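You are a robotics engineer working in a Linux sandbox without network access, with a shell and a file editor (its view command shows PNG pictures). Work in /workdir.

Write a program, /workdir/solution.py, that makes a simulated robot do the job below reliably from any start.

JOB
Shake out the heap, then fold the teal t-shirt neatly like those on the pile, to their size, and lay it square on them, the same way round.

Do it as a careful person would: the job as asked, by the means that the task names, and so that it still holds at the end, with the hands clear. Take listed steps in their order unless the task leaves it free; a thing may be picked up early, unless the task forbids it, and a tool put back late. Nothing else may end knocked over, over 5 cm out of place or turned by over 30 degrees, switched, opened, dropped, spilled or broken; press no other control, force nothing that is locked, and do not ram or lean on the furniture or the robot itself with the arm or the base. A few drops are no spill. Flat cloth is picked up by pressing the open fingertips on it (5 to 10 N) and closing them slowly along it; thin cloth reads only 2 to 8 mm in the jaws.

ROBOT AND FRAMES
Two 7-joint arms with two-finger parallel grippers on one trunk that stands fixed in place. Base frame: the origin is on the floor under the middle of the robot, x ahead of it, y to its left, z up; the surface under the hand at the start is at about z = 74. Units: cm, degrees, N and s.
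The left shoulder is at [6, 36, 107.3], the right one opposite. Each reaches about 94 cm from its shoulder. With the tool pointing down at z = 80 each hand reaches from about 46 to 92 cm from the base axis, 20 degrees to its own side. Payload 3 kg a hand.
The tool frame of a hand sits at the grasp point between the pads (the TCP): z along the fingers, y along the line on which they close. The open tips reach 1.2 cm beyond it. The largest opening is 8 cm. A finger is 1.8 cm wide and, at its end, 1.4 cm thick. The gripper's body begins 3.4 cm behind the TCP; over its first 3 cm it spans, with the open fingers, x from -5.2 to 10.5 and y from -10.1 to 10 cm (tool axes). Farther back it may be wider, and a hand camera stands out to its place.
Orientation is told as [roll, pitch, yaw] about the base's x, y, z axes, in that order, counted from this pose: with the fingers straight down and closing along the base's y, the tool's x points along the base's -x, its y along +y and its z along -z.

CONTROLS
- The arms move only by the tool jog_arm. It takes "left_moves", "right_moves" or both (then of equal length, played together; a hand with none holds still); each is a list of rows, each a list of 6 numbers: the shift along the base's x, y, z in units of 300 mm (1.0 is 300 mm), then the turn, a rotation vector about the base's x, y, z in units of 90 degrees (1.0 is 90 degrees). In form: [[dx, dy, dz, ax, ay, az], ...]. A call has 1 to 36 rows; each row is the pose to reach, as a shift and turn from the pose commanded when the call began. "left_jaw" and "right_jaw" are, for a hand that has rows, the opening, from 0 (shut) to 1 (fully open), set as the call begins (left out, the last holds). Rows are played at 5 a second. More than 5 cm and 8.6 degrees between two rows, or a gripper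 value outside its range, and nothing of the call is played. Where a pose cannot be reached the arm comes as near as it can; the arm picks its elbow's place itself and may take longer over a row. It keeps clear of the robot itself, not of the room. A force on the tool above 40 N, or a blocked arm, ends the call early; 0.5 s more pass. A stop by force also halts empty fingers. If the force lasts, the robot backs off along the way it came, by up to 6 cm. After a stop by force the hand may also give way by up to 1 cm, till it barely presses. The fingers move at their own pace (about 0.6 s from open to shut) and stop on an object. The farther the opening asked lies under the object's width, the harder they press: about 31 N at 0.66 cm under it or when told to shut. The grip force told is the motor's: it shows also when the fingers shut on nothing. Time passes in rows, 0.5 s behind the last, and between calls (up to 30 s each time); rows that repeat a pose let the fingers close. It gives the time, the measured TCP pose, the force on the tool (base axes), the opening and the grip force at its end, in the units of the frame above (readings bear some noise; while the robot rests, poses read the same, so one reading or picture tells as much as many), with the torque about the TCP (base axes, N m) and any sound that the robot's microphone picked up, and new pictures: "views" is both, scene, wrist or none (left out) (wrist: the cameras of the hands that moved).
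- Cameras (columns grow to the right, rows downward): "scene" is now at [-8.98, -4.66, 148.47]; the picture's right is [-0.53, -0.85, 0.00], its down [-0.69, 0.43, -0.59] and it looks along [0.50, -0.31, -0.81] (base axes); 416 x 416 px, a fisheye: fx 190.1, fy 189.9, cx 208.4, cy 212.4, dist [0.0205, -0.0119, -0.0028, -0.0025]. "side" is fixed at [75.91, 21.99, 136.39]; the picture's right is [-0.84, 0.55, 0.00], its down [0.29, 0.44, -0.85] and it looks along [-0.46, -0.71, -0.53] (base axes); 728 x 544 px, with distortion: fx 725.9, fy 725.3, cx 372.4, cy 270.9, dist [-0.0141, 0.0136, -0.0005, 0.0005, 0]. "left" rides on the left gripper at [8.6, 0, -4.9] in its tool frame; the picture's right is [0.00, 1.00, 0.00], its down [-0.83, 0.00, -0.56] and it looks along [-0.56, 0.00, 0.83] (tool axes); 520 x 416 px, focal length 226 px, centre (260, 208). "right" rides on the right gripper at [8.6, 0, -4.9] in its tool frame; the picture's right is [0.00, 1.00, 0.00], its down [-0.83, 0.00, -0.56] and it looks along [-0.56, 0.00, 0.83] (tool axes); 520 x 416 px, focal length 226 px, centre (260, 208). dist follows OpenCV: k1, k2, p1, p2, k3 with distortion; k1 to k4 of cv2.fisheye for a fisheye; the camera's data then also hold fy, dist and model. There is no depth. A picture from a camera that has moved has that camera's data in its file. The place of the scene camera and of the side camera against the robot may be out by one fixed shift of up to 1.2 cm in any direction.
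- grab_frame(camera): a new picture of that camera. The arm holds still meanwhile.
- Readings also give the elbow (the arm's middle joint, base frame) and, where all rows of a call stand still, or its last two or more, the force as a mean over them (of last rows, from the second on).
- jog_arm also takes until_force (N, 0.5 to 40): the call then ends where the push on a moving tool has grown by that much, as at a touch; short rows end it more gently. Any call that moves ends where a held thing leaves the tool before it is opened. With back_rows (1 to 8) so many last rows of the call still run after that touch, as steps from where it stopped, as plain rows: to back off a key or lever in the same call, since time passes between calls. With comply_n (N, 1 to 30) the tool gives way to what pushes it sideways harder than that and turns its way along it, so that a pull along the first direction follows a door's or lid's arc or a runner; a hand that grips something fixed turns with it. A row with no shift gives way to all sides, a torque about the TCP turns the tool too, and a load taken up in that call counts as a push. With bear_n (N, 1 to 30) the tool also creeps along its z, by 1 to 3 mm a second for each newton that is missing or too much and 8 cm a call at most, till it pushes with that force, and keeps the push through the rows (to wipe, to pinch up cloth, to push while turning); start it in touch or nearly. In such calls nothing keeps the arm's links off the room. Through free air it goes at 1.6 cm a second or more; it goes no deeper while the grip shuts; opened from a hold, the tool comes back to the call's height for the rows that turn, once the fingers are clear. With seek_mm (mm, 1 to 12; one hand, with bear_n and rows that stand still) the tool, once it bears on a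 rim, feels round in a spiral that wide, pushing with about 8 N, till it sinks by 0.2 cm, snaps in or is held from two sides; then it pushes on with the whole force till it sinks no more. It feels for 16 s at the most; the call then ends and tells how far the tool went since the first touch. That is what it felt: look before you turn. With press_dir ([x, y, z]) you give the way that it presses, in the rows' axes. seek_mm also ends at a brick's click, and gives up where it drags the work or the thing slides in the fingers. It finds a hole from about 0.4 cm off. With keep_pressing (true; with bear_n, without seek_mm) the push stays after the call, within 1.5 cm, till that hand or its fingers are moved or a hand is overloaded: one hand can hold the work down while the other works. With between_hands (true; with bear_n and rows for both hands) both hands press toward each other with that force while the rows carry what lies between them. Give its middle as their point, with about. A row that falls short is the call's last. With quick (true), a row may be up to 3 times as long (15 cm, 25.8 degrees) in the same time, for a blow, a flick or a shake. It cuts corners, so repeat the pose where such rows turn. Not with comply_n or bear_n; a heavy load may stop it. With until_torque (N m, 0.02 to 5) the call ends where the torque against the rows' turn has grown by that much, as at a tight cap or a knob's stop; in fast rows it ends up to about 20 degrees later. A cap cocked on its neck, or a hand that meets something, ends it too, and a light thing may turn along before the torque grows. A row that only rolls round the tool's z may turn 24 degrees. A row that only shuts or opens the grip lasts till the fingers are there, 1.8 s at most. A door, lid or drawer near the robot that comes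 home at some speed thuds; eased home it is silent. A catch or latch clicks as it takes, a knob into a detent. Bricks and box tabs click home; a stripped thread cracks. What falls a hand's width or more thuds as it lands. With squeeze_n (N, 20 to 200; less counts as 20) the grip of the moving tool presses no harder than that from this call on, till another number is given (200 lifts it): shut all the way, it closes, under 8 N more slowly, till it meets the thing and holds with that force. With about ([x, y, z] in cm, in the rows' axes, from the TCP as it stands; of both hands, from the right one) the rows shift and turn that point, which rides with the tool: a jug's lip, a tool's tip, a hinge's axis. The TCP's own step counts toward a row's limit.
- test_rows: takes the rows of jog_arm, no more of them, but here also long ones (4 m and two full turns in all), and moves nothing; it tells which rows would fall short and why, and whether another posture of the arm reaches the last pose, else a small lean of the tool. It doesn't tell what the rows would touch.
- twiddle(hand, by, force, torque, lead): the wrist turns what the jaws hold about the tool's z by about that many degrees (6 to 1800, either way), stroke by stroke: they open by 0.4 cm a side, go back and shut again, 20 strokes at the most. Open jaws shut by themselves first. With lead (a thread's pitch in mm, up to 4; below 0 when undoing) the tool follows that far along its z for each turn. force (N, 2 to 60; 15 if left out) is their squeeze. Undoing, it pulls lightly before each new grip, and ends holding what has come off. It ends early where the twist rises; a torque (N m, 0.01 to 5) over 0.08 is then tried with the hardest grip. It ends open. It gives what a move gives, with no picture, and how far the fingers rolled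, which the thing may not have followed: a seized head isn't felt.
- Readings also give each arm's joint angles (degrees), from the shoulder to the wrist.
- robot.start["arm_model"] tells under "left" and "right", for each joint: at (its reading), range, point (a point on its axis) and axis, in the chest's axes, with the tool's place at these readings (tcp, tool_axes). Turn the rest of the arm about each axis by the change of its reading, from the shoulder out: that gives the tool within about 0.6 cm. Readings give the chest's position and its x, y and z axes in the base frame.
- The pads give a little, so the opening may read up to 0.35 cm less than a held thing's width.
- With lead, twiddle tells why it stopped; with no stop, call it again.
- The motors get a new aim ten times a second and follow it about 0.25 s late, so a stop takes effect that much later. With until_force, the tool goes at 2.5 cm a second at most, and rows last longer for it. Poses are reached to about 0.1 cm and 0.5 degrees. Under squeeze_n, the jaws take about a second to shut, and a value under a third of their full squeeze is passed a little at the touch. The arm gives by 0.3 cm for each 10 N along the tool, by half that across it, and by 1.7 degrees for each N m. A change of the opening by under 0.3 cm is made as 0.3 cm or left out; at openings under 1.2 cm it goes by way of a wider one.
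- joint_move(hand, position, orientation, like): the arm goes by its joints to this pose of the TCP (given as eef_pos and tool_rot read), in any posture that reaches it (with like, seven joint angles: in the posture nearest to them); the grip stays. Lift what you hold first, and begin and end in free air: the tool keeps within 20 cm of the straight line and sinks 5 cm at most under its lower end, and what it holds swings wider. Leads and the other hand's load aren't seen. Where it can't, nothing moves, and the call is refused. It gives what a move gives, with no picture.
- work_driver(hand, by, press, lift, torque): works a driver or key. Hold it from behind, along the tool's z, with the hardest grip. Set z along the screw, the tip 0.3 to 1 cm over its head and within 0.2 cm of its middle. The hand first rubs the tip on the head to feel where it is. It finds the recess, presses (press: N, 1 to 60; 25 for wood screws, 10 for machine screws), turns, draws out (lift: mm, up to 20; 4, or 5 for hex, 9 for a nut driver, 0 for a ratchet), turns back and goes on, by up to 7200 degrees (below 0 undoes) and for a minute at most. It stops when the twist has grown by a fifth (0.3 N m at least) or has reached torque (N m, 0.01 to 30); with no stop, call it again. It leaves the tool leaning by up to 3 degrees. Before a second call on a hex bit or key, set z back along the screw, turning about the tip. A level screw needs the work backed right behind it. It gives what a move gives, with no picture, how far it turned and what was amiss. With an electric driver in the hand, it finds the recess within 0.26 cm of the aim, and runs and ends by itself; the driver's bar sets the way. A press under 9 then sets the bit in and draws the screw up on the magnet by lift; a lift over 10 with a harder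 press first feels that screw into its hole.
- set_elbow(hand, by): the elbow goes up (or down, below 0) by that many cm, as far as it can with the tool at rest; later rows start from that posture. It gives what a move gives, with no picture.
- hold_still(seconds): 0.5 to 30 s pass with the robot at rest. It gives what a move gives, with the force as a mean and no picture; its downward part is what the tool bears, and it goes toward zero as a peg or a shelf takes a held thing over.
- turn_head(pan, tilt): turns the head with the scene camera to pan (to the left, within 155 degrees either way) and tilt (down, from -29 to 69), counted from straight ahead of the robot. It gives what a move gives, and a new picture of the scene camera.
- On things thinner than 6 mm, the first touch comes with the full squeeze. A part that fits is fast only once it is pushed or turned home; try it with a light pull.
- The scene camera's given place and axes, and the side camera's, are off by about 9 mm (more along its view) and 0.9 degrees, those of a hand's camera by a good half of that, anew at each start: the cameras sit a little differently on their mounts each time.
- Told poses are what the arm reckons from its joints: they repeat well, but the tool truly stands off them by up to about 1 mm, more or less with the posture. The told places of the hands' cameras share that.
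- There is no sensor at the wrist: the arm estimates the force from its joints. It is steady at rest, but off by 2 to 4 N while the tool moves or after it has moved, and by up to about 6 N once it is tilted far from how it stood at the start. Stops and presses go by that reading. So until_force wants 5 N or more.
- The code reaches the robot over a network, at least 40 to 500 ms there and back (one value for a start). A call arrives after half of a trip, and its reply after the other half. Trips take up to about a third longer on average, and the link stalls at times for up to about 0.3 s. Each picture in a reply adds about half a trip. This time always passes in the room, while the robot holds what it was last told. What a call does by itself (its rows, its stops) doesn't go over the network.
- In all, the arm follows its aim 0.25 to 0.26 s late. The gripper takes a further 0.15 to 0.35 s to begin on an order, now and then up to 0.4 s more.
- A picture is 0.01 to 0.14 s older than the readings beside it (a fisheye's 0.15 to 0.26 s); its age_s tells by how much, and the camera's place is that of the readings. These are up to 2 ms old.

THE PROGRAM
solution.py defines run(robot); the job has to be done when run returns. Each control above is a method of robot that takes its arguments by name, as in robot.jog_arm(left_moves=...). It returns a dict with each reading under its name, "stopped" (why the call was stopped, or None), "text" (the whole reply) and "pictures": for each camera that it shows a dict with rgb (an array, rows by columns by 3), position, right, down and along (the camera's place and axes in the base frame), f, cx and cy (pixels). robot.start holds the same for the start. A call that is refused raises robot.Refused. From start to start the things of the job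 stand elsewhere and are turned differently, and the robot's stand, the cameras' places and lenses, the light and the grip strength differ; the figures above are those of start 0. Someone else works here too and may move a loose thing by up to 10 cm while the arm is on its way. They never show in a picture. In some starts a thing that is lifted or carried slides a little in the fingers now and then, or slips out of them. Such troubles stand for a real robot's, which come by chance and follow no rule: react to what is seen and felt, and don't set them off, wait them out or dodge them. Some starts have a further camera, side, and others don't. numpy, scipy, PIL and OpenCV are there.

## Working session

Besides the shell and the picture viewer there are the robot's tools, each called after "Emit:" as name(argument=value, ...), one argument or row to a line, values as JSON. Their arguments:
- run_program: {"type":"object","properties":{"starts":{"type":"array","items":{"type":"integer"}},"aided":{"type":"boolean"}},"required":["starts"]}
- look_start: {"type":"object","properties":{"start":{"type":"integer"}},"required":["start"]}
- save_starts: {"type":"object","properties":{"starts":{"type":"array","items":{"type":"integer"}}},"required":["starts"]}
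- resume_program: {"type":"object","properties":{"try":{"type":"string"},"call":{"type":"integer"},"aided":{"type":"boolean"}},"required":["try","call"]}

Start 0 reads:
t: 0.0
left_eef_pos: [40.91, -3.75, 104.59]
left_tool_rot: [0.0, 0.0, 0.1]
left_wrist_force: [0.0, 0.0, 0.0]
left_torque: [0.0, 0.0, 0.0]
left_opening: 7.99
left_grasp_force: 0.1
left_joint angles: [41.3, -1.6, 7.3, 124.4, 0.2, 57.3, 48.6]
left_elbow: [10.79, 30.39, 139.11]
right_eef_pos: [37.18, -45.53, 104.01]
right_tool_rot: [0.0, 0.0, 0.1]
right_wrist_force: [0.0, 0.0, 0.0]
right_torque: [0.0, 0.0, 0.0]
right_opening: 7.99
right_grasp_force: 0.1
right_joint angles: [-21.2, -39.1, 4.1, 159.5, 3.0, 59.6, -19.6]
right_elbow: [-6.39, -30.6, 136.99]
chest position: [-0.0, -0.01, 107.3]
chest axes: [[1.0, 0.0004, 0.0], [-0.0004, 1.0, 0.0], [0.0, 0.0, 1.0]]
head pan, tilt: [-32.1, 54.1]
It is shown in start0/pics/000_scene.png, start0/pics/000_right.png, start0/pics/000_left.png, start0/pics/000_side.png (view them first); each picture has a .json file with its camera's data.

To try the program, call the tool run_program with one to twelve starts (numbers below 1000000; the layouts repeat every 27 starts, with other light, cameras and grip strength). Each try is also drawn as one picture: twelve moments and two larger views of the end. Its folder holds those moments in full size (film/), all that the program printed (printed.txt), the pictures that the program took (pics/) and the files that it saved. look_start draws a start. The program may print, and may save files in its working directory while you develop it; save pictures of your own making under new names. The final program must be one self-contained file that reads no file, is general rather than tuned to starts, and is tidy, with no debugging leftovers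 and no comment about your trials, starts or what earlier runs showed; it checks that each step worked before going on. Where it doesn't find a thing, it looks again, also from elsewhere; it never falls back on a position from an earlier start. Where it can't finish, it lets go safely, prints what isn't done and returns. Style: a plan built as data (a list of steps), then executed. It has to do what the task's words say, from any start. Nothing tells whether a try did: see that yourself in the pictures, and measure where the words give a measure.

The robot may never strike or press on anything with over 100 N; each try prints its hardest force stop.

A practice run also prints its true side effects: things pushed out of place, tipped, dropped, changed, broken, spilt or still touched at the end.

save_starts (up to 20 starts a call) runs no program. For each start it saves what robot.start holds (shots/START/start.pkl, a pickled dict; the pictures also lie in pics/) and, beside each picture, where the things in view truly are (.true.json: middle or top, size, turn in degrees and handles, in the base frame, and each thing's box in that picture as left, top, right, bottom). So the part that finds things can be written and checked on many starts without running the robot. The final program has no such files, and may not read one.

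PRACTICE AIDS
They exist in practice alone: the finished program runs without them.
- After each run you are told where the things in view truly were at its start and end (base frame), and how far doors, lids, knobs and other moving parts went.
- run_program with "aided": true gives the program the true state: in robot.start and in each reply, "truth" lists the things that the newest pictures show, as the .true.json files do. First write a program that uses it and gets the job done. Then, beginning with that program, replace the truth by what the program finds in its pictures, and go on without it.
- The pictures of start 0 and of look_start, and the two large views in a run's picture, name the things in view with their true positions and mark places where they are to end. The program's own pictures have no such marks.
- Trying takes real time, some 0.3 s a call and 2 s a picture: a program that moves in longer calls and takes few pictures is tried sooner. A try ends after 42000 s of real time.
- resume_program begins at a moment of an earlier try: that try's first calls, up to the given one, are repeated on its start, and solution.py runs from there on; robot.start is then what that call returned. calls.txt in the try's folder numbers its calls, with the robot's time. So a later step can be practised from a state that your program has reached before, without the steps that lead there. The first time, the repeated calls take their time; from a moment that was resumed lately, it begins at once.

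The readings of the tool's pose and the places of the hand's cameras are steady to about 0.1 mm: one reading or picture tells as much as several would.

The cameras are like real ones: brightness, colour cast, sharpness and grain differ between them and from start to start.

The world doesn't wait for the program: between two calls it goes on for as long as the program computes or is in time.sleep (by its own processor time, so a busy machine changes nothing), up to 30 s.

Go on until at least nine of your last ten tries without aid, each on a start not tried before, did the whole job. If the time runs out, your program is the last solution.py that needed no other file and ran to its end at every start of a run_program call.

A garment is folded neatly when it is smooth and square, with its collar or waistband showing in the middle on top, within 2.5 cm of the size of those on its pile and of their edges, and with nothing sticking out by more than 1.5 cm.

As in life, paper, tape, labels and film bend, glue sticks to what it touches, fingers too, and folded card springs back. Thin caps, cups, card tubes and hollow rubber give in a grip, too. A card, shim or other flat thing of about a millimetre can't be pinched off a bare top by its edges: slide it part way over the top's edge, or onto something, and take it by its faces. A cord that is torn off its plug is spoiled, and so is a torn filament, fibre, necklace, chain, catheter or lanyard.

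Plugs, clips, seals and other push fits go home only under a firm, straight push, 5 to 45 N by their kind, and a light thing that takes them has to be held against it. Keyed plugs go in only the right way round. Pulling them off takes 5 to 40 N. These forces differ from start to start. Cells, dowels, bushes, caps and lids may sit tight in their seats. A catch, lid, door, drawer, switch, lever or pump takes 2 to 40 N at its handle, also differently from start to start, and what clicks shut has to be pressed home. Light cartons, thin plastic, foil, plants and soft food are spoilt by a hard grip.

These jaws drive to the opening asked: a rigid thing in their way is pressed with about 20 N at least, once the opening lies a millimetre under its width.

```bash
cd /workdir; ls -laR . | head -60; cat start0/pics/*.json; nproc; free -g; python3 -c "import numpy, scipy, cv2, PIL; print(numpy.__version__, scipy.__version__, cv2.__version__, PIL.__version__)"; python3 --version; pip list 2>/dev/null
```

```text
.:
total 16
drwxr-xr-x  4 agent agent 4096 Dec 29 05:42 .
drwxr-xr-x 22 root  root  4096 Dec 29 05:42 ..
drwxr-xr-x  2 agent agent 4096 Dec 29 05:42 pics
drwxr-xr-x  3 agent agent 4096 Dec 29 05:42 start0

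./pics:
total 8
drwxr-xr-x 2 agent agent 4096 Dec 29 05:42 .
drwxr-xr-x 4 agent agent 4096 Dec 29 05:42 ..

./start0:
total 12
drwxr-xr-x 3 agent agent 4096 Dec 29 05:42 .
drwxr-xr-x 4 agent agent 4096 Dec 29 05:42 ..
drwxr-xr-x 2 agent agent 4096 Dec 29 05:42 pics

./start0/pics:
total 1368
drwxr-xr-x 2 agent agent   4096 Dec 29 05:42 .
drwxr-xr-x 3 agent agent   4096 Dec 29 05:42 ..
-rw-r--r-- 1 agent agent    194 Jan  1  1970 000_left.json
-rw-r--r-- 1 agent agent 282678 Jan  1  1970 000_left.png
-rw-r--r-- 1 agent agent    185 Jan  1  1970 000_right.json
-rw-r--r-- 1 agent agent 273387 Jan  1  1970 000_right.png
-rw-r--r-- 1 agent agent    275 Jan  1  1970 000_scene.json
-rw-r--r-- 1 agent agent 263369 Jan  1  1970 000_scene.png
-rw-r--r-- 1 agent agent    275 Jan  1  1970 000_side.json
-rw-r--r-- 1 agent agent 546519 Jan  1  1970 000_side.png
{"position": [32.32, -3.69, 109.52], "right": [0.0001, 1.0, -0.0006], "down": [0.8267, 0.0003, 0.5626], "along": [0.5626, -0.0007, -0.8267], "f": 226.3, "cx": 260.0, "cy": 208.0, "age_s": 0.024}{"position": [28.63, -45.59, 108.97], "right": [0.0, 1.0, 0.0], "down": [0.8264, -0.0, 0.5631], "along": [0.5631, -0.0001, -0.8264], "f": 226.3, "cx": 260.0, "cy": 208.0, "age_s": 0.04}{"position": [-8.98, -4.66, 148.47], "right": [-0.5315, -0.8471, 0.0], "down": [-0.6861, 0.4305, -0.5865], "along": [0.4968, -0.3117, -0.8099], "f": 190.1, "cx": 208.4, "cy": 212.4, "fy": 189.9, "dist": [0.0205, -0.0119, -0.0028, -0.0025], "model": "fisheye", "age_s": 0.232}{"position": [75.91, 21.99, 136.39], "right": [-0.8374, 0.5466, 0.0], "down": [0.2895, 0.4436, -0.8482], "along": [-0.4636, -0.7103, -0.5297], "f": 725.9, "cx": 372.4, "cy": 270.9, "fy": 725.3, "dist": [-0.0141, 0.0136, -0.0005, 0.0005, 0], "model": "radial", "age_s": 0.053}2
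               total        used        free      shared  buff/cache   available
Mem:               3           0           3           0           0           3
Swap:              0           0           0
2.3.5 1.16.1 4.12.0 12.3.0
Python 3.13.15
```

View /workdir/start0/pics/000_scene.png

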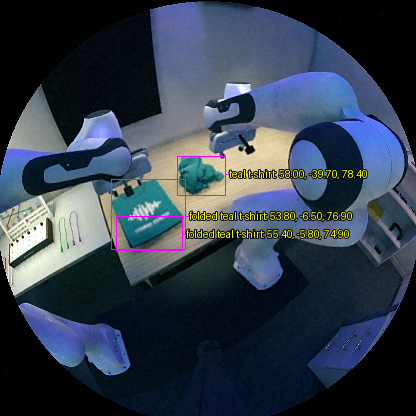

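View /workdir/start0/pics/000_side.png

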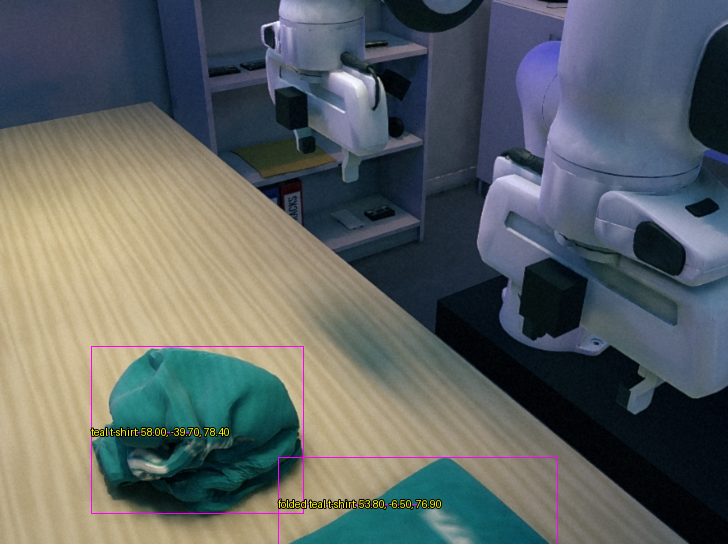

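View /workdir/start0/pics/000_left.png

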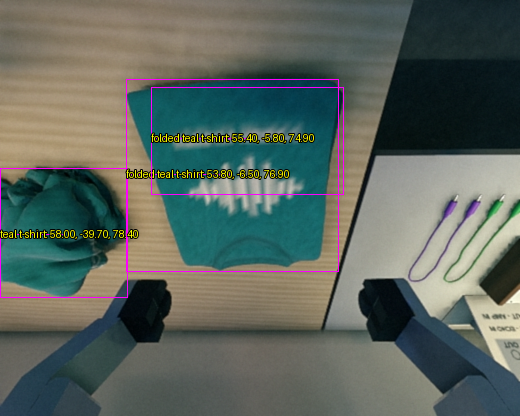

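View /workdir/start0/pics/000_right.png

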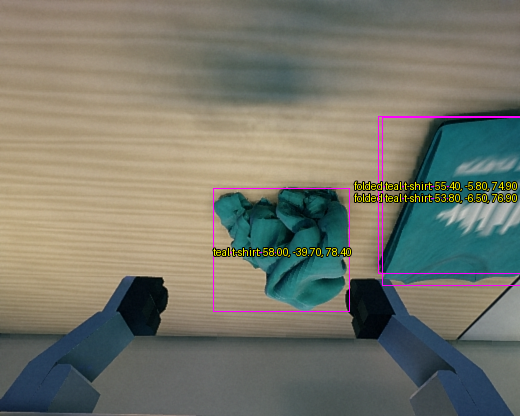

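Emit:
save_starts(
  starts=[0,1,2,3,4,5,6,7,8,9,10,11,12,13,14,15,16,17,18,19],
)

```text
shots/0: start.pkl, pics/000_scene.true.json, pics/000_right.true.json, pics/000_left.true.json, pics/000_side.true.json
shots/1: start.pkl, pics/000_scene.true.json, pics/000_right.true.json, pics/000_left.true.json, pics/000_side.true.json
shots/2: start.pkl, pics/000_scene.true.json, pics/000_right.true.json, pics/000_left.true.json, pics/000_side.true.json
shots/3: start.pkl, pics/000_scene.true.json, pics/000_right.true.json, pics/000_left.true.json, pics/000_side.true.json
shots/4: start.pkl, pics/000_scene.true.json, pics/000_right.true.json, pics/000_left.true.json, pics/000_side.true.json
shots/5: start.pkl, pics/000_scene.true.json, pics/000_right.true.json, pics/000_left.true.json, pics/000_side.true.json
shots/6: start.pkl, pics/000_scene.true.json, pics/000_right.true.json, pics/000_left.true.json, pics/000_side.true.json
shots/7: start.pkl, pics/000_scene.true.json, pics/000_right.true.json, pics/000_left.true.json, pics/000_side.true.json
shots/8: start.pkl, pics/000_scene.true.json, pics/000_right.true.json, pics/000_left.true.json, pics/000_side.true.json
shots/9: start.pkl, pics/000_scene.true.json, pics/000_right.true.json, pics/000_left.true.json, pics/000_side.true.json
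shots/10: start.pkl, pics/000_scene.true.json, pics/000_right.true.json, pics/000_left.true.json, pics/000_side.true.json
shots/11: start.pkl, pics/000_scene.true.json, pics/000_right.true.json, pics/000_left.true.json, pics/000_side.true.json
shots/12: start.pkl, pics/000_scene.true.json, pics/000_right.true.json, pics/000_left.true.json, pics/000_side.true.json
shots/13: start.pkl, pics/000_scene.true.json, pics/000_right.true.json, pics/000_left.true.json, pics/000_side.true.json
shots/14: start.pkl, pics/000_scene.true.json, pics/000_right.true.json, pics/000_left.true.json, pics/000_side.true.json
shots/15: start.pkl, pics/000_scene.true.json, pics/000_right.true.json, pics/000_left.true.json, pics/000_side.true.json
shots/16: start.pkl, pics/000_scene.true.json, pics/000_right.true.json, pics/000_left.true.json, pics/000_side.true.json
shots/17: start.pkl, pics/000_scene.true.json, pics/000_right.true.json, pics/000_left.true.json, pics/000_side.true.json
shots/18: start.pkl, pics/000_scene.true.json, pics/000_right.true.json, pics/000_left.true.json, pics/000_side.true.json
shots/19: start.pkl, pics/000_scene.true.json, pics/000_right.true.json, pics/000_left.true.json, pics/000_side.true.json
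```

```bash
cd /workdir; ls shots shots/0 shots/0/pics; cat shots/0/pics/*left*true.json
```

```text
shots:
0
1
10
11
12
13
14
15
16
17
18
19
2
3
4
5
6
7
8
9

shots/0:
pics
start.pkl

shots/0/pics:
000_left.json
000_left.png
000_left.true.json
000_right.json
000_right.png
000_right.true.json
000_scene.json
000_scene.png
000_scene.true.json
000_side.json
000_side.png
000_side.true.json
{"time_s": 0.0, "things": [{"name": "teal t-shirt", "centre": [58.0, -39.7, 78.4], "corners": [[48.9, -32.6, 74.3], [51.4, -54.3, 74.7], [68.9, -46.9, 75.0], [64.3, -32.2, 80.1]], "top_z": 88.4, "own_corners": [[48.6, -40.5, 74.4], [59.1, -37.9, 74.2], [50.0, -52.3, 75.2], [51.1, -33.8, 74.1]], "lies_open": 0.12, "neck": [68.9, -42.9, 74.5], "box": [0, 168, 127, 297]}, {"name": "folded teal t-shirt", "centre": [53.8, -6.5, 76.9], "size": [28.6, 37.2, 2.0], "yaw": -87.0, "tilt": 0, "foot_top_z": [76.0, 77.9], "box": [126, 79, 338, 271]}, {"name": "folded teal t-shirt", "centre": [55.4, -5.8, 74.9], "size": [28.6, 37.2, 2.0], "yaw": -90.0, "tilt": 0, "foot_top_z": [73.6, 76.2], "box": [151, 87, 343, 194]}]}
```

Emit:
save_starts(
  starts=[20,21,22,23,24,25,26,27,28,54,55],
)

```text
shots/20: start.pkl, pics/000_scene.true.json, pics/000_right.true.json, pics/000_left.true.json, pics/000_side.true.json
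shots/21: start.pkl, pics/000_scene.true.json, pics/000_right.true.json, pics/000_left.true.json, pics/000_side.true.json
shots/22: start.pkl, pics/000_scene.true.json, pics/000_right.true.json, pics/000_left.true.json, pics/000_side.true.json
shots/23: start.pkl, pics/000_scene.true.json, pics/000_right.true.json, pics/000_left.true.json, pics/000_side.true.json
shots/24: start.pkl, pics/000_scene.true.json, pics/000_right.true.json, pics/000_left.true.json, pics/000_side.true.json
shots/25: start.pkl, pics/000_scene.true.json, pics/000_right.true.json, pics/000_left.true.json, pics/000_side.true.json
shots/26: start.pkl, pics/000_scene.true.json, pics/000_right.true.json, pics/000_left.true.json, pics/000_side.true.json
shots/27: start.pkl, pics/000_scene.true.json, pics/000_right.true.json, pics/000_left.true.json, pics/000_side.true.json
shots/28: start.pkl, pics/000_scene.true.json, pics/000_right.true.json, pics/000_left.true.json, pics/000_side.true.json
shots/54: start.pkl, pics/000_scene.true.json, pics/000_right.true.json, pics/000_left.true.json, pics/000_side.true.json
shots/55: start.pkl, pics/000_scene.true.json, pics/000_right.true.json, pics/000_left.true.json, pics/000_side.true.json
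```

```bash
cd /workdir; cat > /tmp/a.py <<'E'
import json,glob,pickle,numpy as np
from PIL import Image
import os
for s in sorted(map(int,os.listdir('shots'))):
    st=pickle.load(open(f'shots/{s}/start.pkl','rb'))
    th={}
    for f in sorted(glob.glob(f'shots/{s}/pics/*.true.json')):
        for t in json.load(open(f))['things']:
            th[(t['name'],tuple(t['centre']))]=t
    print(s,list(st['pictures'].keys()), st['left_eef_pos'],st['right_eef_pos'],st['chest position'] if 'chest position' in st else '', st.get('head pan, tilt'))
    for k,t in th.items():
        print('   ',k,t.get('size'),t.get('yaw'),t.get('foot_top_z'),t.get('top_z'))
st=pickle.load(open(f'shots/0/start.pkl','rb'))
for k,v in st.items():
    if k!='pictures': print(k,':',v)
E
python3 /tmp/a.py
```

```text
0 ['scene', 'right', 'left', 'side'] [40.91, -3.75, 104.59] [37.18, -45.53, 104.01] [-0.0, -0.01, 107.3] [-32.1, 54.1]
    ('teal t-shirt', (58.0, -39.7, 78.4)) None None None 88.4
    ('folded teal t-shirt', (53.8, -6.5, 76.9)) [28.6, 37.2, 2.0] -87.0 [76.0, 77.9] None
    ('folded teal t-shirt', (55.4, -5.8, 74.9)) [28.6, 37.2, 2.0] -90.0 [73.6, 76.2] None
1 ['scene', 'right', 'left', 'side'] [53.09, -10.24, 102.18] [32.78, -40.37, 111.13] [-0.0, 0.0, 107.31] [-37.3, 48.1]
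    ('teal t-shirt', (58.0, -39.7, 78.4)) None None None 88.4
    ('folded teal t-shirt', (43.2, -10.6, 76.9)) [28.6, 37.2, 2.0] -89.0 [76.0, 77.9] None
    ('folded teal t-shirt', (44.9, -10.1, 74.9)) [28.6, 37.2, 2.0] -91.0 [73.6, 76.2] None
2 ['scene', 'right', 'left', 'side'] [33.39, -3.25, 111.51] [36.85, -56.2, 103.49] [-0.0, 0.01, 107.32] [-28.3, 44.5]
    ('teal t-shirt', (58.0, -39.7, 78.4)) None None None 88.4
    ('folded teal t-shirt', (47.5, -12.5, 76.9)) [28.6, 37.2, 2.0] -89.0 [76.0, 77.9] None
    ('folded teal t-shirt', (49.2, -12.0, 74.9)) [28.6, 37.2, 2.0] -92.0 [73.6, 76.2] None
3 ['scene', 'right', 'left', 'side'] [40.92, -4.19, 110.45] [40.5, -53.57, 104.99] [0.0, -0.0, 107.3] [-24.7, 43.9]
    ('teal t-shirt', (58.0, -39.7, 78.4)) None None None 88.4
    ('folded teal t-shirt', (55.4, -7.1, 76.9)) [28.6, 37.2, 2.0] -95.0 [76.0, 77.9] None
    ('folded teal t-shirt', (57.1, -7.4, 74.9)) [28.6, 37.2, 2.0] -97.0 [73.6, 76.2] None
4 ['scene', 'right', 'left', 'side'] [40.77, -5.19, 108.11] [37.66, -52.36, 112.46] [0.0, -0.01, 107.29] [-28.0, 27.2]
    ('teal t-shirt', (58.0, -39.7, 78.4)) None None None 88.4
    ('folded teal t-shirt', (48.2, -10.5, 76.9)) [28.6, 37.2, 2.0] -100.0 [76.0, 77.9] None
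    ('folded teal t-shirt', (49.7, -10.3, 74.9)) [28.6, 37.2, 2.0] -103.0 [73.6, 76.2] None
5 ['scene', 'right', 'left', 'side'] [52.51, -0.1, 103.72] [37.81, -55.54, 101.61] [0.02, 0.0, 107.32] [-28.8, 40.4]
    ('teal t-shirt', (58.0, -39.7, 78.4)) None None None 88.4
    ('folded teal t-shirt', (48.9, -7.8, 76.9)) [28.6, 37.2, 2.0] -88.0 [76.0, 77.9] None
    ('folded teal t-shirt', (50.5, -7.1, 74.9)) [28.6, 37.2, 2.0] -90.0 [73.6, 76.2] None
    ('purple patch plug', (56.5, 31.4, 74.6)) [1.2, 1.2, 5.2] 90.0 [74.0, 75.2] None
6 ['scene', 'right', 'left', 'side'] [40.83, -4.19, 108.7] [44.63, -47.21, 107.15] [0.01, 0.01, 107.3] [-33.7, 42.6]
    ('teal t-shirt', (58.0, -39.7, 78.4)) None None None 88.4
    ('folded teal t-shirt', (52.6, -7.5, 76.9)) [28.6, 37.2, 2.0] -88.0 [76.0, 77.9] None
    ('folded teal t-shirt', (54.3, -6.9, 74.9)) [28.6, 37.2, 2.0] -91.0 [73.6, 76.2] None
7 ['scene', 'right', 'left', 'side'] [54.31, -3.5, 110.46] [40.62, -47.95, 108.42] [0.01, 0.01, 107.31] [-14.9, 50.8]
    ('teal t-shirt', (58.0, -39.7, 78.4)) None None None 88.4
    ('folded teal t-shirt', (55.7, -12.6, 76.9)) [28.6, 37.2, 2.0] -82.0 [76.0, 77.9] None
    ('folded teal t-shirt', (57.1, -11.2, 74.9)) [28.6, 37.2, 2.0] -85.0 [73.6, 76.2] None
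8 ['scene', 'right', 'left', 'side'] [48.37, -3.55, 106.83] [32.92, -45.03, 107.91] [-0.01, 0.01, 107.3] [-33.4, 54.9]
    ('teal t-shirt', (58.0, -39.7, 78.4)) None None None 88.4
    ('folded teal t-shirt', (54.0, -9.4, 76.9)) [28.6, 37.2, 2.0] -84.0 [76.0, 77.9] None
    ('folded teal t-shirt', (55.5, -8.2, 74.9)) [28.6, 37.2, 2.0] -87.0 [73.6, 76.2] None
9 ['scene', 'right', 'left', 'side'] [54.06, -10.0, 111.6] [35.27, -52.21, 111.6] [0.01, -0.0, 107.3] [-26.5, 45.5]
    ('teal t-shirt', (58.0, -39.7, 78.4)) None None None 88.4
    ('folded teal t-shirt', (45.4, -12.9, 76.9)) [28.6, 37.2, 2.0] -89.0 [76.0, 77.9] None
    ('folded teal t-shirt', (47.1, -12.3, 74.9)) [28.6, 37.2, 2.0] -91.0 [73.6, 76.2] None
10 ['scene', 'right', 'left', 'side'] [56.97, -2.31, 108.33] [32.4, -44.09, 110.29] [0.01, 0.02, 107.28] [-23.7, 44.2]
    ('teal t-shirt', (58.0, -39.7, 78.4)) None None None 88.4
    ('folded teal t-shirt', (56.2, -10.0, 76.9)) [28.6, 37.2, 2.0] -91.0 [76.0, 77.9] None
    ('folded teal t-shirt', (57.9, -9.8, 74.9)) [28.6, 37.2, 2.0] -94.0 [73.6, 76.2] None
11 ['scene', 'right', 'left', 'side'] [52.74, -10.66, 108.93] [38.06, -39.36, 111.63] [0.01, 0.01, 107.3] [-57.6, 51.4]
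    ('teal t-shirt', (58.0, -39.7, 78.4)) None None None 88.4
    ('folded teal t-shirt', (47.9, -11.8, 76.9)) [28.6, 37.2, 2.0] -94.0 [76.0, 77.9] None
    ('folded teal t-shirt', (49.6, -12.0, 74.9)) [28.6, 37.2, 2.0] -96.0 [73.6, 76.2] None
12 ['scene', 'right', 'left', 'side'] [55.34, -3.68, 106.29] [35.73, -51.44, 109.88] [0.02, -0.02, 107.3] [-33.5, 54.0]
    ('teal t-shirt', (58.0, -39.7, 78.4)) None None None 88.4
    ('folded teal t-shirt', (52.9, -11.3, 76.9)) [28.6, 37.2, 2.0] -87.0 [76.0, 77.9] None
    ('folded teal t-shirt', (54.5, -10.6, 74.9)) [28.6, 37.2, 2.0] -90.0 [73.6, 76.2] None
13 ['scene', 'right', 'left', 'side'] [48.5, -1.97, 102.91] [38.27, -41.84, 110.86] [0.0, -0.01, 107.31] [-25.9, 46.7]
    ('teal t-shirt', (58.0, -39.7, 78.4)) None None None 88.4
    ('folded teal t-shirt', (44.2, -8.2, 76.9)) [28.6, 37.2, 2.0] -93.0 [76.0, 77.9] None
    ('folded teal t-shirt', (45.9, -8.3, 74.9)) [28.6, 37.2, 2.0] -96.0 [73.6, 76.2] None
    ('purple patch plug', (56.5, 31.4, 74.6)) [1.2, 1.2, 5.2] 90.0 [74.0, 75.2] None
14 ['scene', 'right', 'left', 'side'] [52.07, -0.58, 110.08] [40.2, -42.39, 104.3] [-0.01, 0.01, 107.3] [-34.3, 55.7]
    ('teal t-shirt', (58.0, -39.7, 78.4)) None None None 88.4
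    ('folded teal t-shirt', (54.0, -10.8, 76.9)) [28.6, 37.2, 2.0] -95.0 [76.0, 77.9] None
    ('folded teal t-shirt', (55.7, -11.1, 74.9)) [28.6, 37.2, 2.0] -98.0 [73.6, 76.2] None
15 ['scene', 'right', 'left', 'side'] [59.4, -3.05, 103.81] [42.37, -53.64, 104.87] [0.0, 0.01, 107.29] [-17.5, 46.2]
    ('teal t-shirt', (58.0, -39.7, 78.4)) None None None 88.4
    ('folded teal t-shirt', (49.7, -12.7, 76.9)) [28.6, 37.2, 2.0] -86.0 [76.0, 77.9] None
    ('folded teal t-shirt', (51.2, -11.8, 74.9)) [28.6, 37.2, 2.0] -88.0 [73.6, 76.2] None
16 ['scene', 'right', 'left', 'side'] [48.36, -3.41, 106.31] [39.38, -49.53, 104.74] [-0.02, 0.01, 107.3] [-54.1, 36.0]
    ('teal t-shirt', (58.0, -39.7, 78.4)) None None None 88.4
    ('folded teal t-shirt', (48.5, -6.5, 76.9)) [28.6, 37.2, 2.0] -91.0 [76.0, 77.9] None
    ('folded teal t-shirt', (50.2, -6.2, 74.9)) [28.6, 37.2, 2.0] -93.0 [73.6, 76.2] None
17 ['scene', 'right', 'left', 'side'] [58.78, -0.42, 109.02] [34.17, -39.93, 108.82] [0.02, 0.03, 107.3] [-45.0, 26.6]
    ('teal t-shirt', (58.0, -39.7, 78.4)) None None None 88.4
    ('folded teal t-shirt', (57.9, -9.8, 76.9)) [28.6, 37.2, 2.0] -99.0 [76.0, 77.9] None
    ('folded teal t-shirt', (59.5, -9.8, 74.9)) [28.6, 37.2, 2.0] -101.0 [73.6, 76.2] None
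18 ['scene', 'right', 'left', 'side'] [64.48, -1.58, 102.72] [40.57, -51.95, 105.39] [-0.01, 0.01, 107.3] [-18.9, 37.7]
    ('teal t-shirt', (58.0, -39.7, 78.4)) None None None 88.4
    ('folded teal t-shirt', (50.5, -7.0, 76.9)) [28.6, 37.2, 2.0] -91.0 [76.0, 77.9] None
    ('folded teal t-shirt', (52.2, -6.9, 74.9)) [28.6, 37.2, 2.0] -94.0 [73.6, 76.2] None
    ('purple patch plug', (56.5, 31.4, 74.6)) [1.2, 1.2, 5.2] 90.0 [74.0, 75.2] None
19 ['scene', 'right', 'left', 'side'] [56.13, -10.51, 101.65] [39.98, -41.44, 107.26] [0.01, -0.0, 107.29] [-26.9, 51.3]
    ('teal t-shirt', (58.0, -39.7, 78.4)) None None None 88.4
    ('folded teal t-shirt', (43.1, -13.4, 76.9)) [28.6, 37.2, 2.0] -85.0 [76.0, 77.9] None
    ('folded teal t-shirt', (44.6, -12.4, 74.9)) [28.6, 37.2, 2.0] -87.0 [73.6, 76.2] None
20 ['scene', 'right', 'left', 'side'] [59.37, -3.47, 111.18] [38.96, -57.49, 102.2] [0.0, 0.0, 107.31] [-21.9, 49.4]
    ('teal t-shirt', (58.0, -39.7, 78.4)) None None None 88.4
    ('folded teal t-shirt', (45.3, -7.4, 76.9)) [28.6, 37.2, 2.0] -92.0 [76.0, 77.9] None
    ('folded teal t-shirt', (47.0, -7.4, 74.9)) [28.6, 37.2, 2.0] -95.0 [73.6, 76.2] None
21 ['scene', 'right', 'left', 'side'] [56.76, -9.65, 110.73] [35.99, -55.49, 101.96] [-0.01, 0.01, 107.29] [-35.2, 42.5]
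    ('teal t-shirt', (58.0, -39.7, 78.4)) None None None 88.4
    ('folded teal t-shirt', (49.9, -7.7, 76.9)) [28.6, 37.2, 2.0] -90.0 [76.0, 77.9] None
    ('folded teal t-shirt', (51.6, -7.3, 74.9)) [28.6, 37.2, 2.0] -92.0 [73.6, 76.2] None
22 ['scene', 'right', 'left', 'side'] [40.75, -5.53, 110.83] [34.06, -38.5, 111.91] [0.0, 0.01, 107.31] [-40.7, 25.6]
    ('teal t-shirt', (58.0, -39.7, 78.4)) None None None 88.4
    ('folded teal t-shirt', (46.4, -8.2, 76.9)) [28.6, 37.2, 2.0] -83.0 [76.0, 77.9] None
    ('folded teal t-shirt', (47.8, -7.0, 74.9)) [28.6, 37.2, 2.0] -86.0 [73.6, 76.2] None
23 ['scene', 'right', 'left', 'side'] [47.85, -8.25, 101.65] [43.1, -45.89, 110.75] [0.0, -0.01, 107.3] [-35.6, 49.1]
    ('teal t-shirt', (58.0, -39.7, 78.4)) None None None 88.4
    ('folded teal t-shirt', (57.3, -11.9, 76.9)) [28.6, 37.2, 2.0] -84.0 [76.0, 77.9] None
    ('folded teal t-shirt', (58.8, -10.7, 74.9)) [28.6, 37.2, 2.0] -87.0 [73.6, 76.2] None
24 ['scene', 'right', 'left', 'side'] [47.8, -8.42, 105.64] [34.67, -44.19, 112.37] [-0.0, -0.01, 107.29] [-26.3, 43.6]
    ('teal t-shirt', (58.0, -39.7, 78.4)) None None None 88.4
    ('folded teal t-shirt', (52.2, -10.1, 76.9)) [28.6, 37.2, 2.0] -95.0 [76.0, 77.9] None
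    ('folded teal t-shirt', (53.8, -10.4, 74.9)) [28.6, 37.2, 2.0] -97.0 [73.6, 76.2] None
25 ['scene', 'right', 'left', 'side'] [48.21, -5.36, 102.53] [33.38, -49.52, 111.69] [0.01, -0.0, 107.29] [-42.7, 46.8]
    ('teal t-shirt', (58.0, -39.7, 78.4)) None None None 88.4
    ('folded teal t-shirt', (49.1, -9.7, 76.9)) [28.6, 37.2, 2.0] -86.0 [76.0, 77.9] None
    ('folded teal t-shirt', (50.6, -8.8, 74.9)) [28.6, 37.2, 2.0] -88.0 [73.6, 76.2] None
26 ['scene', 'right', 'left', 'side'] [40.66, -5.63, 106.88] [34.9, -48.42, 107.9] [0.01, 0.01, 107.3] [-14.5, 44.1]
    ('teal t-shirt', (58.0, -39.7, 78.4)) None None None 88.4
    ('folded teal t-shirt', (51.6, -10.2, 76.9)) [28.6, 37.2, 2.0] -88.0 [76.0, 77.9] None
    ('folded teal t-shirt', (53.4, -9.6, 74.9)) [28.6, 37.2, 2.0] -91.0 [73.6, 76.2] None
27 ['scene', 'right', 'left', 'side'] [61.84, -2.24, 101.99] [31.82, -45.79, 107.58] [-0.02, 0.0, 107.3] [-46.5, 39.1]
    ('teal t-shirt', (58.0, -39.7, 78.4)) None None None 88.4
    ('folded teal t-shirt', (53.8, -6.5, 76.9)) [28.6, 37.2, 2.0] -87.0 [76.0, 77.9] None
    ('folded teal t-shirt', (55.4, -5.8, 74.9)) [28.6, 37.2, 2.0] -90.0 [73.6, 76.2] None
    ('purple patch plug', (56.5, 31.4, 74.6)) [1.2, 1.2, 5.2] 90.0 [74.0, 75.2] None
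28 ['scene', 'right', 'left', 'side'] [60.57, -2.98, 110.32] [33.96, -40.96, 106.4] [0.01, -0.0, 107.3] [-27.1, 43.0]
    ('teal t-shirt', (58.0, -39.7, 78.4)) None None None 88.4
    ('folded teal t-shirt', (43.2, -10.6, 76.9)) [28.6, 37.2, 2.0] -89.0 [76.0, 77.9] None
    ('folded teal t-shirt', (44.9, -10.1, 74.9)) [28.6, 37.2, 2.0] -91.0 [73.6, 76.2] None
54 ['scene', 'right', 'left', 'side'] [48.46, -2.4, 104.35] [31.51, -42.78, 111.01] [-0.0, 0.01, 107.29] [-32.0, 52.3]
    ('teal t-shirt', (58.0, -39.7, 78.4)) None None None 88.4
    ('folded teal t-shirt', (53.8, -6.5, 76.9)) [28.6, 37.2, 2.0] -87.0 [76.0, 77.9] None
    ('folded teal t-shirt', (55.4, -5.8, 74.9)) [28.6, 37.2, 2.0] -90.0 [73.6, 76.2] None
55 ['scene', 'right', 'left', 'side'] [40.75, -5.21, 109.53] [41.88, -49.45, 110.08] [-0.0, -0.02, 107.31] [-26.2, 45.7]
    ('teal t-shirt', (58.0, -39.7, 78.4)) None None None 88.4
    ('folded teal t-shirt', (43.2, -10.6, 76.9)) [28.6, 37.2, 2.0] -89.0 [76.0, 77.9] None
    ('folded teal t-shirt', (44.9, -10.1, 74.9)) [28.6, 37.2, 2.0] -91.0 [73.6, 76.2] None
stopped : None
text : t: 0.0
left_eef_pos: [40.91, -3.75, 104.59]
left_tool_rot: [0.0, 0.0, 0.1]
left_wrist_force: [0.0, 0.0, 0.0]
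left_torque: [0.0, 0.0, 0.0]
left_opening: 7.99
left_grasp_force: 0.1
left_joint angles: [41.3, -1.6, 7.3, 124.4, 0.2, 57.3, 48.6]
left_elbow: [10.79, 30.39, 139.11]
right_eef_pos: [37.18, -45.53, 104.01]
right_tool_rot: [0.0, 0.0, 0.1]
right_wrist_force: [0.0, 0.0, 0.0]
right_torque: [0.0, 0.0, 0.0]
right_opening: 7.99
right_grasp_force: 0.1
right_joint angles: [-21.2, -39.1, 4.1, 159.5, 3.0, 59.6, -19.6]
right_elbow: [-6.39, -30.6, 136.99]
chest position: [-0.0, -0.01, 107.3]
chest axes: [[1.0, 0.0004, 0.0], [-0.0004, 1.0, 0.0], [0.0, 0.0, 1.0]]
head pan, tilt: [-32.1, 54.1]
t : 0.0
left_eef_pos : [40.91, -3.75, 104.59]
left_tool_rot : [0.0, 0.0, 0.1]
left_wrist_force : [0.0, 0.0, 0.0]
left_torque : [0.0, 0.0, 0.0]
left_opening : 7.99
left_grasp_force : 0.1
left_joint angles : [41.3, -1.6, 7.3, 124.4, 0.2, 57.3, 48.6]
left_elbow : [10.79, 30.39, 139.11]
right_eef_pos : [37.18, -45.53, 104.01]
right_tool_rot : [0.0, 0.0, 0.1]
right_wrist_force : [0.0, 0.0, 0.0]
right_torque : [0.0, 0.0, 0.0]
right_opening : 7.99
right_grasp_force : 0.1
right_joint angles : [-21.2, -39.1, 4.1, 159.5, 3.0, 59.6, -19.6]
right_elbow : [-6.39, -30.6, 136.99]
chest position : [-0.0, -0.01, 107.3]
chest axes : [[1.0, 0.0004, 0.0], [-0.0004, 1.0, 0.0], [0.0, 0.0, 1.0]]
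head pan, tilt : [-32.1, 54.1]
arm_model : {'left': {'at': [41.35, -1.63, 7.33, 124.36, 0.22, 57.26, 48.59], 'range': [[-164.0, 164.0], [-99.0, 99.0], [-164.0, 164.0], [6.0, 174.0], [-164.0, 164.0], [-33.0, 179.0], [-209.0, 119.0]], 'point': [[6.0, 36.0, 0.0], [6.0, 36.0, 0.0], [5.32, 36.59, 31.59], [10.77, 30.4, 31.82], [35.08, 2.83, 17.99], [35.08, 2.83, 17.99], [40.91, -3.77, 7.29]], 'axis': [[0.0, 0.0, -1.0], [0.6606, 0.7507, 0.0], [0.0214, -0.0188, -0.9996], [0.751, 0.6603, 0.0036], [-0.5569, 0.6304, 0.5408], [0.7496, 0.6619, 0.0004], [-0.0004, -0.0003, 1.0]], 'slides': [False, False, False, False, False, False, False], 'tcp': [40.91, -3.76, -2.71], 'tool_axes': [[-1.0, -0.0005, -0.0004], [-0.0005, 1.0, 0.0003], [0.0004, 0.0003, -1.0]]}, 'right': {'at': [-21.16, -39.11, 4.07, 159.48, 3.03, 59.57, -19.57], 'range': [[-164.0, 164.0], [-99.0, 99.0], [-164.0, 164.0], [6.0, 174.0], [-164.0, 164.0], [-33.0, 179.0], [-209.0, 119.0]], 'point': [[6.0, -36.0, 0.0], [6.0, -36.0, 0.0], [-12.59, -28.8, 24.52], [-6.42, -30.56, 29.71], [28.87, -42.61, 17.38], [28.87, -42.61, 17.38], [37.17, -45.55, 6.68]], 'axis': [[0.0, 0.0, 1.0], [0.361, 0.9326, 0.0], [-0.5883, 0.2277, 0.7759], [0.3087, 0.9501, -0.0448], [0.8129, -0.288, -0.5061], [0.3344, 0.9424, 0.0008], [0.0007, 0.0006, -1.0]], 'slides': [False, False, False, False, False, False, False], 'tcp': [37.18, -45.54, -3.32], 'tool_axes': [[-1.0, -0.0006, -0.0007], [-0.0006, 1.0, 0.0006], [0.0007, 0.0006, -1.0]]}}
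```

```bash
cd /workdir; cat > /tmp/m.py <<'E'
import sys
from PIL import Image, ImageDraw
def mont(files,out,cols,w=None,labels=None):
    ims=[Image.open(f).convert('RGB') for f in files]
    if w: ims=[im.resize((w,int(im.height*w/im.width)),Image.LANCZOS) for im in ims]
    W=max(i.width for i in ims);H=max(i.height for i in ims)
    rows=(len(ims)+cols-1)//cols
    M=Image.new('RGB',(W*cols,H*rows))
    d=ImageDraw.Draw(M)
    for k,im in enumerate(ims):
        M.paste(im,((k%cols)*W,(k//cols)*H))
        d.text(((k%cols)*W+3,(k//cols)*H+3),labels[k] if labels else files[k][-28:],fill=(255,255,0))
    M.save(out)
if __name__=='__main__':
    out=sys.argv[1];cols=int(sys.argv[2]);w=int(sys.argv[3])
    mont(sys.argv[4:],out,cols,w or None)
E
mkdir -p tools; cp /tmp/m.py tools/mont.py; python3 tools/mont.py /tmp/m1.png 4 390 shots/{1,2,3,4,5,7,9,11,13,17,19,22}/pics/000_left.png;  python3 tools/mont.py /tmp/m2.png 4 390 shots/{1,2,3,4,5,7,9,11,13,17,19,22}/pics/000_scene.png; python3 tools/mont.py /tmp/m3.png 4 390 shots/{1,2,3,4,5,7,9,11,13,17,19,22}/pics/000_side.png; cat shots/{1,2,3,4,5,7}/pics/000_side.json | tr '}' '\n'; cat shots/{1,2,3,4,5,7}/pics/000_scene.json | tr '}' '\n'; cat shots/{1,2,3,4,5,7}/pics/000_left.json | tr '}' '\n'
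```

```text
{"position": [73.41, -74.34, 134.79], "right": [0.8289, 0.5595, 0.0], "down": [0.359, -0.5319, -0.7669], "along": [-0.429, 0.6356, -0.6418], "f": 725.9, "cx": 372.4, "cy": 270.9, "fy": 725.3, "dist": [-0.0141, 0.0136, -0.0005, 0.0005, 0], "model": "radial", "age_s": 0.118
{"position": [73.03, -85.74, 138.86], "right": [0.8353, 0.5498, 0.0], "down": [0.3111, -0.4725, -0.8246], "along": [-0.4534, 0.6888, -0.5657], "f": 681.4, "cx": 372.4, "cy": 270.9, "fy": 680.7, "dist": [-0.0141, 0.0136, -0.0005, 0.0005, 0], "model": "radial", "age_s": 0.064
{"position": [81.55, 22.21, 133.96], "right": [-0.7874, 0.6164, 0.0], "down": [0.3052, 0.3898, -0.8688], "along": [-0.5356, -0.6841, -0.4951], "f": 725.9, "cx": 372.4, "cy": 270.9, "fy": 725.3, "dist": [-0.0141, 0.0136, -0.0005, 0.0005, 0], "model": "radial", "age_s": 0.07
{"position": [70.6, -79.09, 143.82], "right": [0.8278, 0.561, 0.0], "down": [0.3725, -0.5497, -0.7477], "along": [-0.4195, 0.619, -0.664], "f": 710.1, "cx": 372.4, "cy": 270.9, "fy": 709.5, "dist": [-0.0141, 0.0136, -0.0005, 0.0005, 0], "model": "radial", "age_s": 0.121
{"position": [75.61, -77.08, 141.5], "right": [0.8121, 0.5835, 0.0], "down": [0.3884, -0.5406, -0.7462], "along": [-0.4354, 0.606, -0.6657], "f": 725.9, "cx": 372.4, "cy": 270.9, "fy": 725.3, "dist": [-0.0141, 0.0136, -0.0005, 0.0005, 0], "model": "radial", "age_s": 0.035
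{"position": [80.6, -75.49, 132.47], "right": [0.802, 0.5974, 0.0], "down": [0.3362, -0.4513, -0.8266], "along": [-0.4938, 0.6629, -0.5628], "f": 686.9, "cx": 372.4, "cy": 270.9, "fy": 686.2, "dist": [-0.0141, 0.0136, -0.0005, 0.0005, 0], "model": "radial", "age_s": 0.092
{"position": [-8.82, -5.78, 149.43], "right": [-0.6063, -0.7953, 0.0], "down": [-0.5918, 0.4512, -0.668], "along": [0.5312, -0.405, -0.7442], "f": 190.1, "cx": 208.4, "cy": 212.4, "fy": 189.9, "dist": [0.0205, -0.0119, -0.0028, -0.0025], "model": "fisheye", "age_s": 0.195
{"position": [-7.65, -4.72, 150.05], "right": [-0.4738, -0.8806, 0.0], "down": [-0.6168, 0.3319, -0.7138], "along": [0.6285, -0.3382, -0.7004], "f": 190.1, "cx": 208.4, "cy": 212.4, "fy": 189.9, "dist": [0.0205, -0.0119, -0.0028, -0.0025], "model": "fisheye", "age_s": 0.188
{"position": [-7.31, -4.19, 150.14], "right": [-0.4177, -0.9086, 0.0], "down": [-0.6302, 0.2897, -0.7204], "along": [0.6545, -0.3009, -0.6936], "f": 190.1, "cx": 208.4, "cy": 212.4, "fy": 189.9, "dist": [0.0205, -0.0119, -0.0028, -0.0025], "model": "fisheye", "age_s": 0.174
{"position": [-6.38, -5.34, 153.26], "right": [-0.4697, -0.8828, 0.0], "down": [-0.4042, 0.215, -0.889], "along": [0.7849, -0.4176, -0.4578], "f": 190.1, "cx": 208.4, "cy": 212.4, "fy": 189.9, "dist": [0.0205, -0.0119, -0.0028, -0.0025], "model": "fisheye", "age_s": 0.226
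{"position": [-7.32, -5.0, 150.77], "right": [-0.4819, -0.8762, 0.0], "down": [-0.5677, 0.3122, -0.7617], "along": [0.6674, -0.3671, -0.6479], "f": 190.1, "cx": 208.4, "cy": 212.4, "fy": 189.9, "dist": [0.0205, -0.0119, -0.0028, -0.0025], "model": "fisheye", "age_s": 0.168
{"position": [-7.53, -2.37, 148.98], "right": [-0.2574, -0.9663, 0.0], "down": [-0.7492, 0.1996, -0.6316], "along": [0.6103, -0.1626, -0.7753], "f": 190.1, "cx": 208.4, "cy": 212.4, "fy": 189.9, "dist": [0.0205, -0.0119, -0.0028, -0.0025], "model": "fisheye", "age_s": 0.185
{"position": [44.47, -10.35, 107.14], "right": [-0.0008, 1.0, -0.0005], "down": [0.8277, 0.001, 0.5612], "along": [0.5612, 0.0001, -0.8277], "f": 226.3, "cx": 260.0, "cy": 208.0, "age_s": 0.033
{"position": [24.77, -3.26, 116.45], "right": [-0.0017, 1.0, -0.0002], "down": [0.8271, 0.0016, 0.562], "along": [0.562, 0.0008, -0.8271], "f": 226.3, "cx": 260.0, "cy": 208.0, "age_s": 0.036
{"position": [32.22, -4.21, 115.39], "right": [-0.0002, 1.0, -0.0006], "down": [0.8257, 0.0005, 0.5641], "along": [0.5641, -0.0003, -0.8257], "f": 226.3, "cx": 260.0, "cy": 208.0, "age_s": 0.028
{"position": [32.1, -5.21, 113.08], "right": [-0.0024, 1.0, -0.0002], "down": [0.8282, 0.0021, 0.5605], "along": [0.5605, 0.0012, -0.8282], "f": 226.3, "cx": 260.0, "cy": 208.0, "age_s": 0.107
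{"position": [43.96, -0.05, 108.67], "right": [-0.0016, 1.0, 0.0006], "down": [0.8273, 0.001, 0.5617], "along": [0.5617, 0.0014, -0.8273], "f": 226.3, "cx": 260.0, "cy": 208.0, "age_s": 0.029
{"position": [45.69, -3.43, 115.44], "right": [-0.0016, 1.0, -0.0005], "down": [0.8279, 0.0015, 0.5608], "along": [0.5608, 0.0005, -0.8279], "f": 226.3, "cx": 260.0, "cy": 208.0, "age_s": 0.039
```

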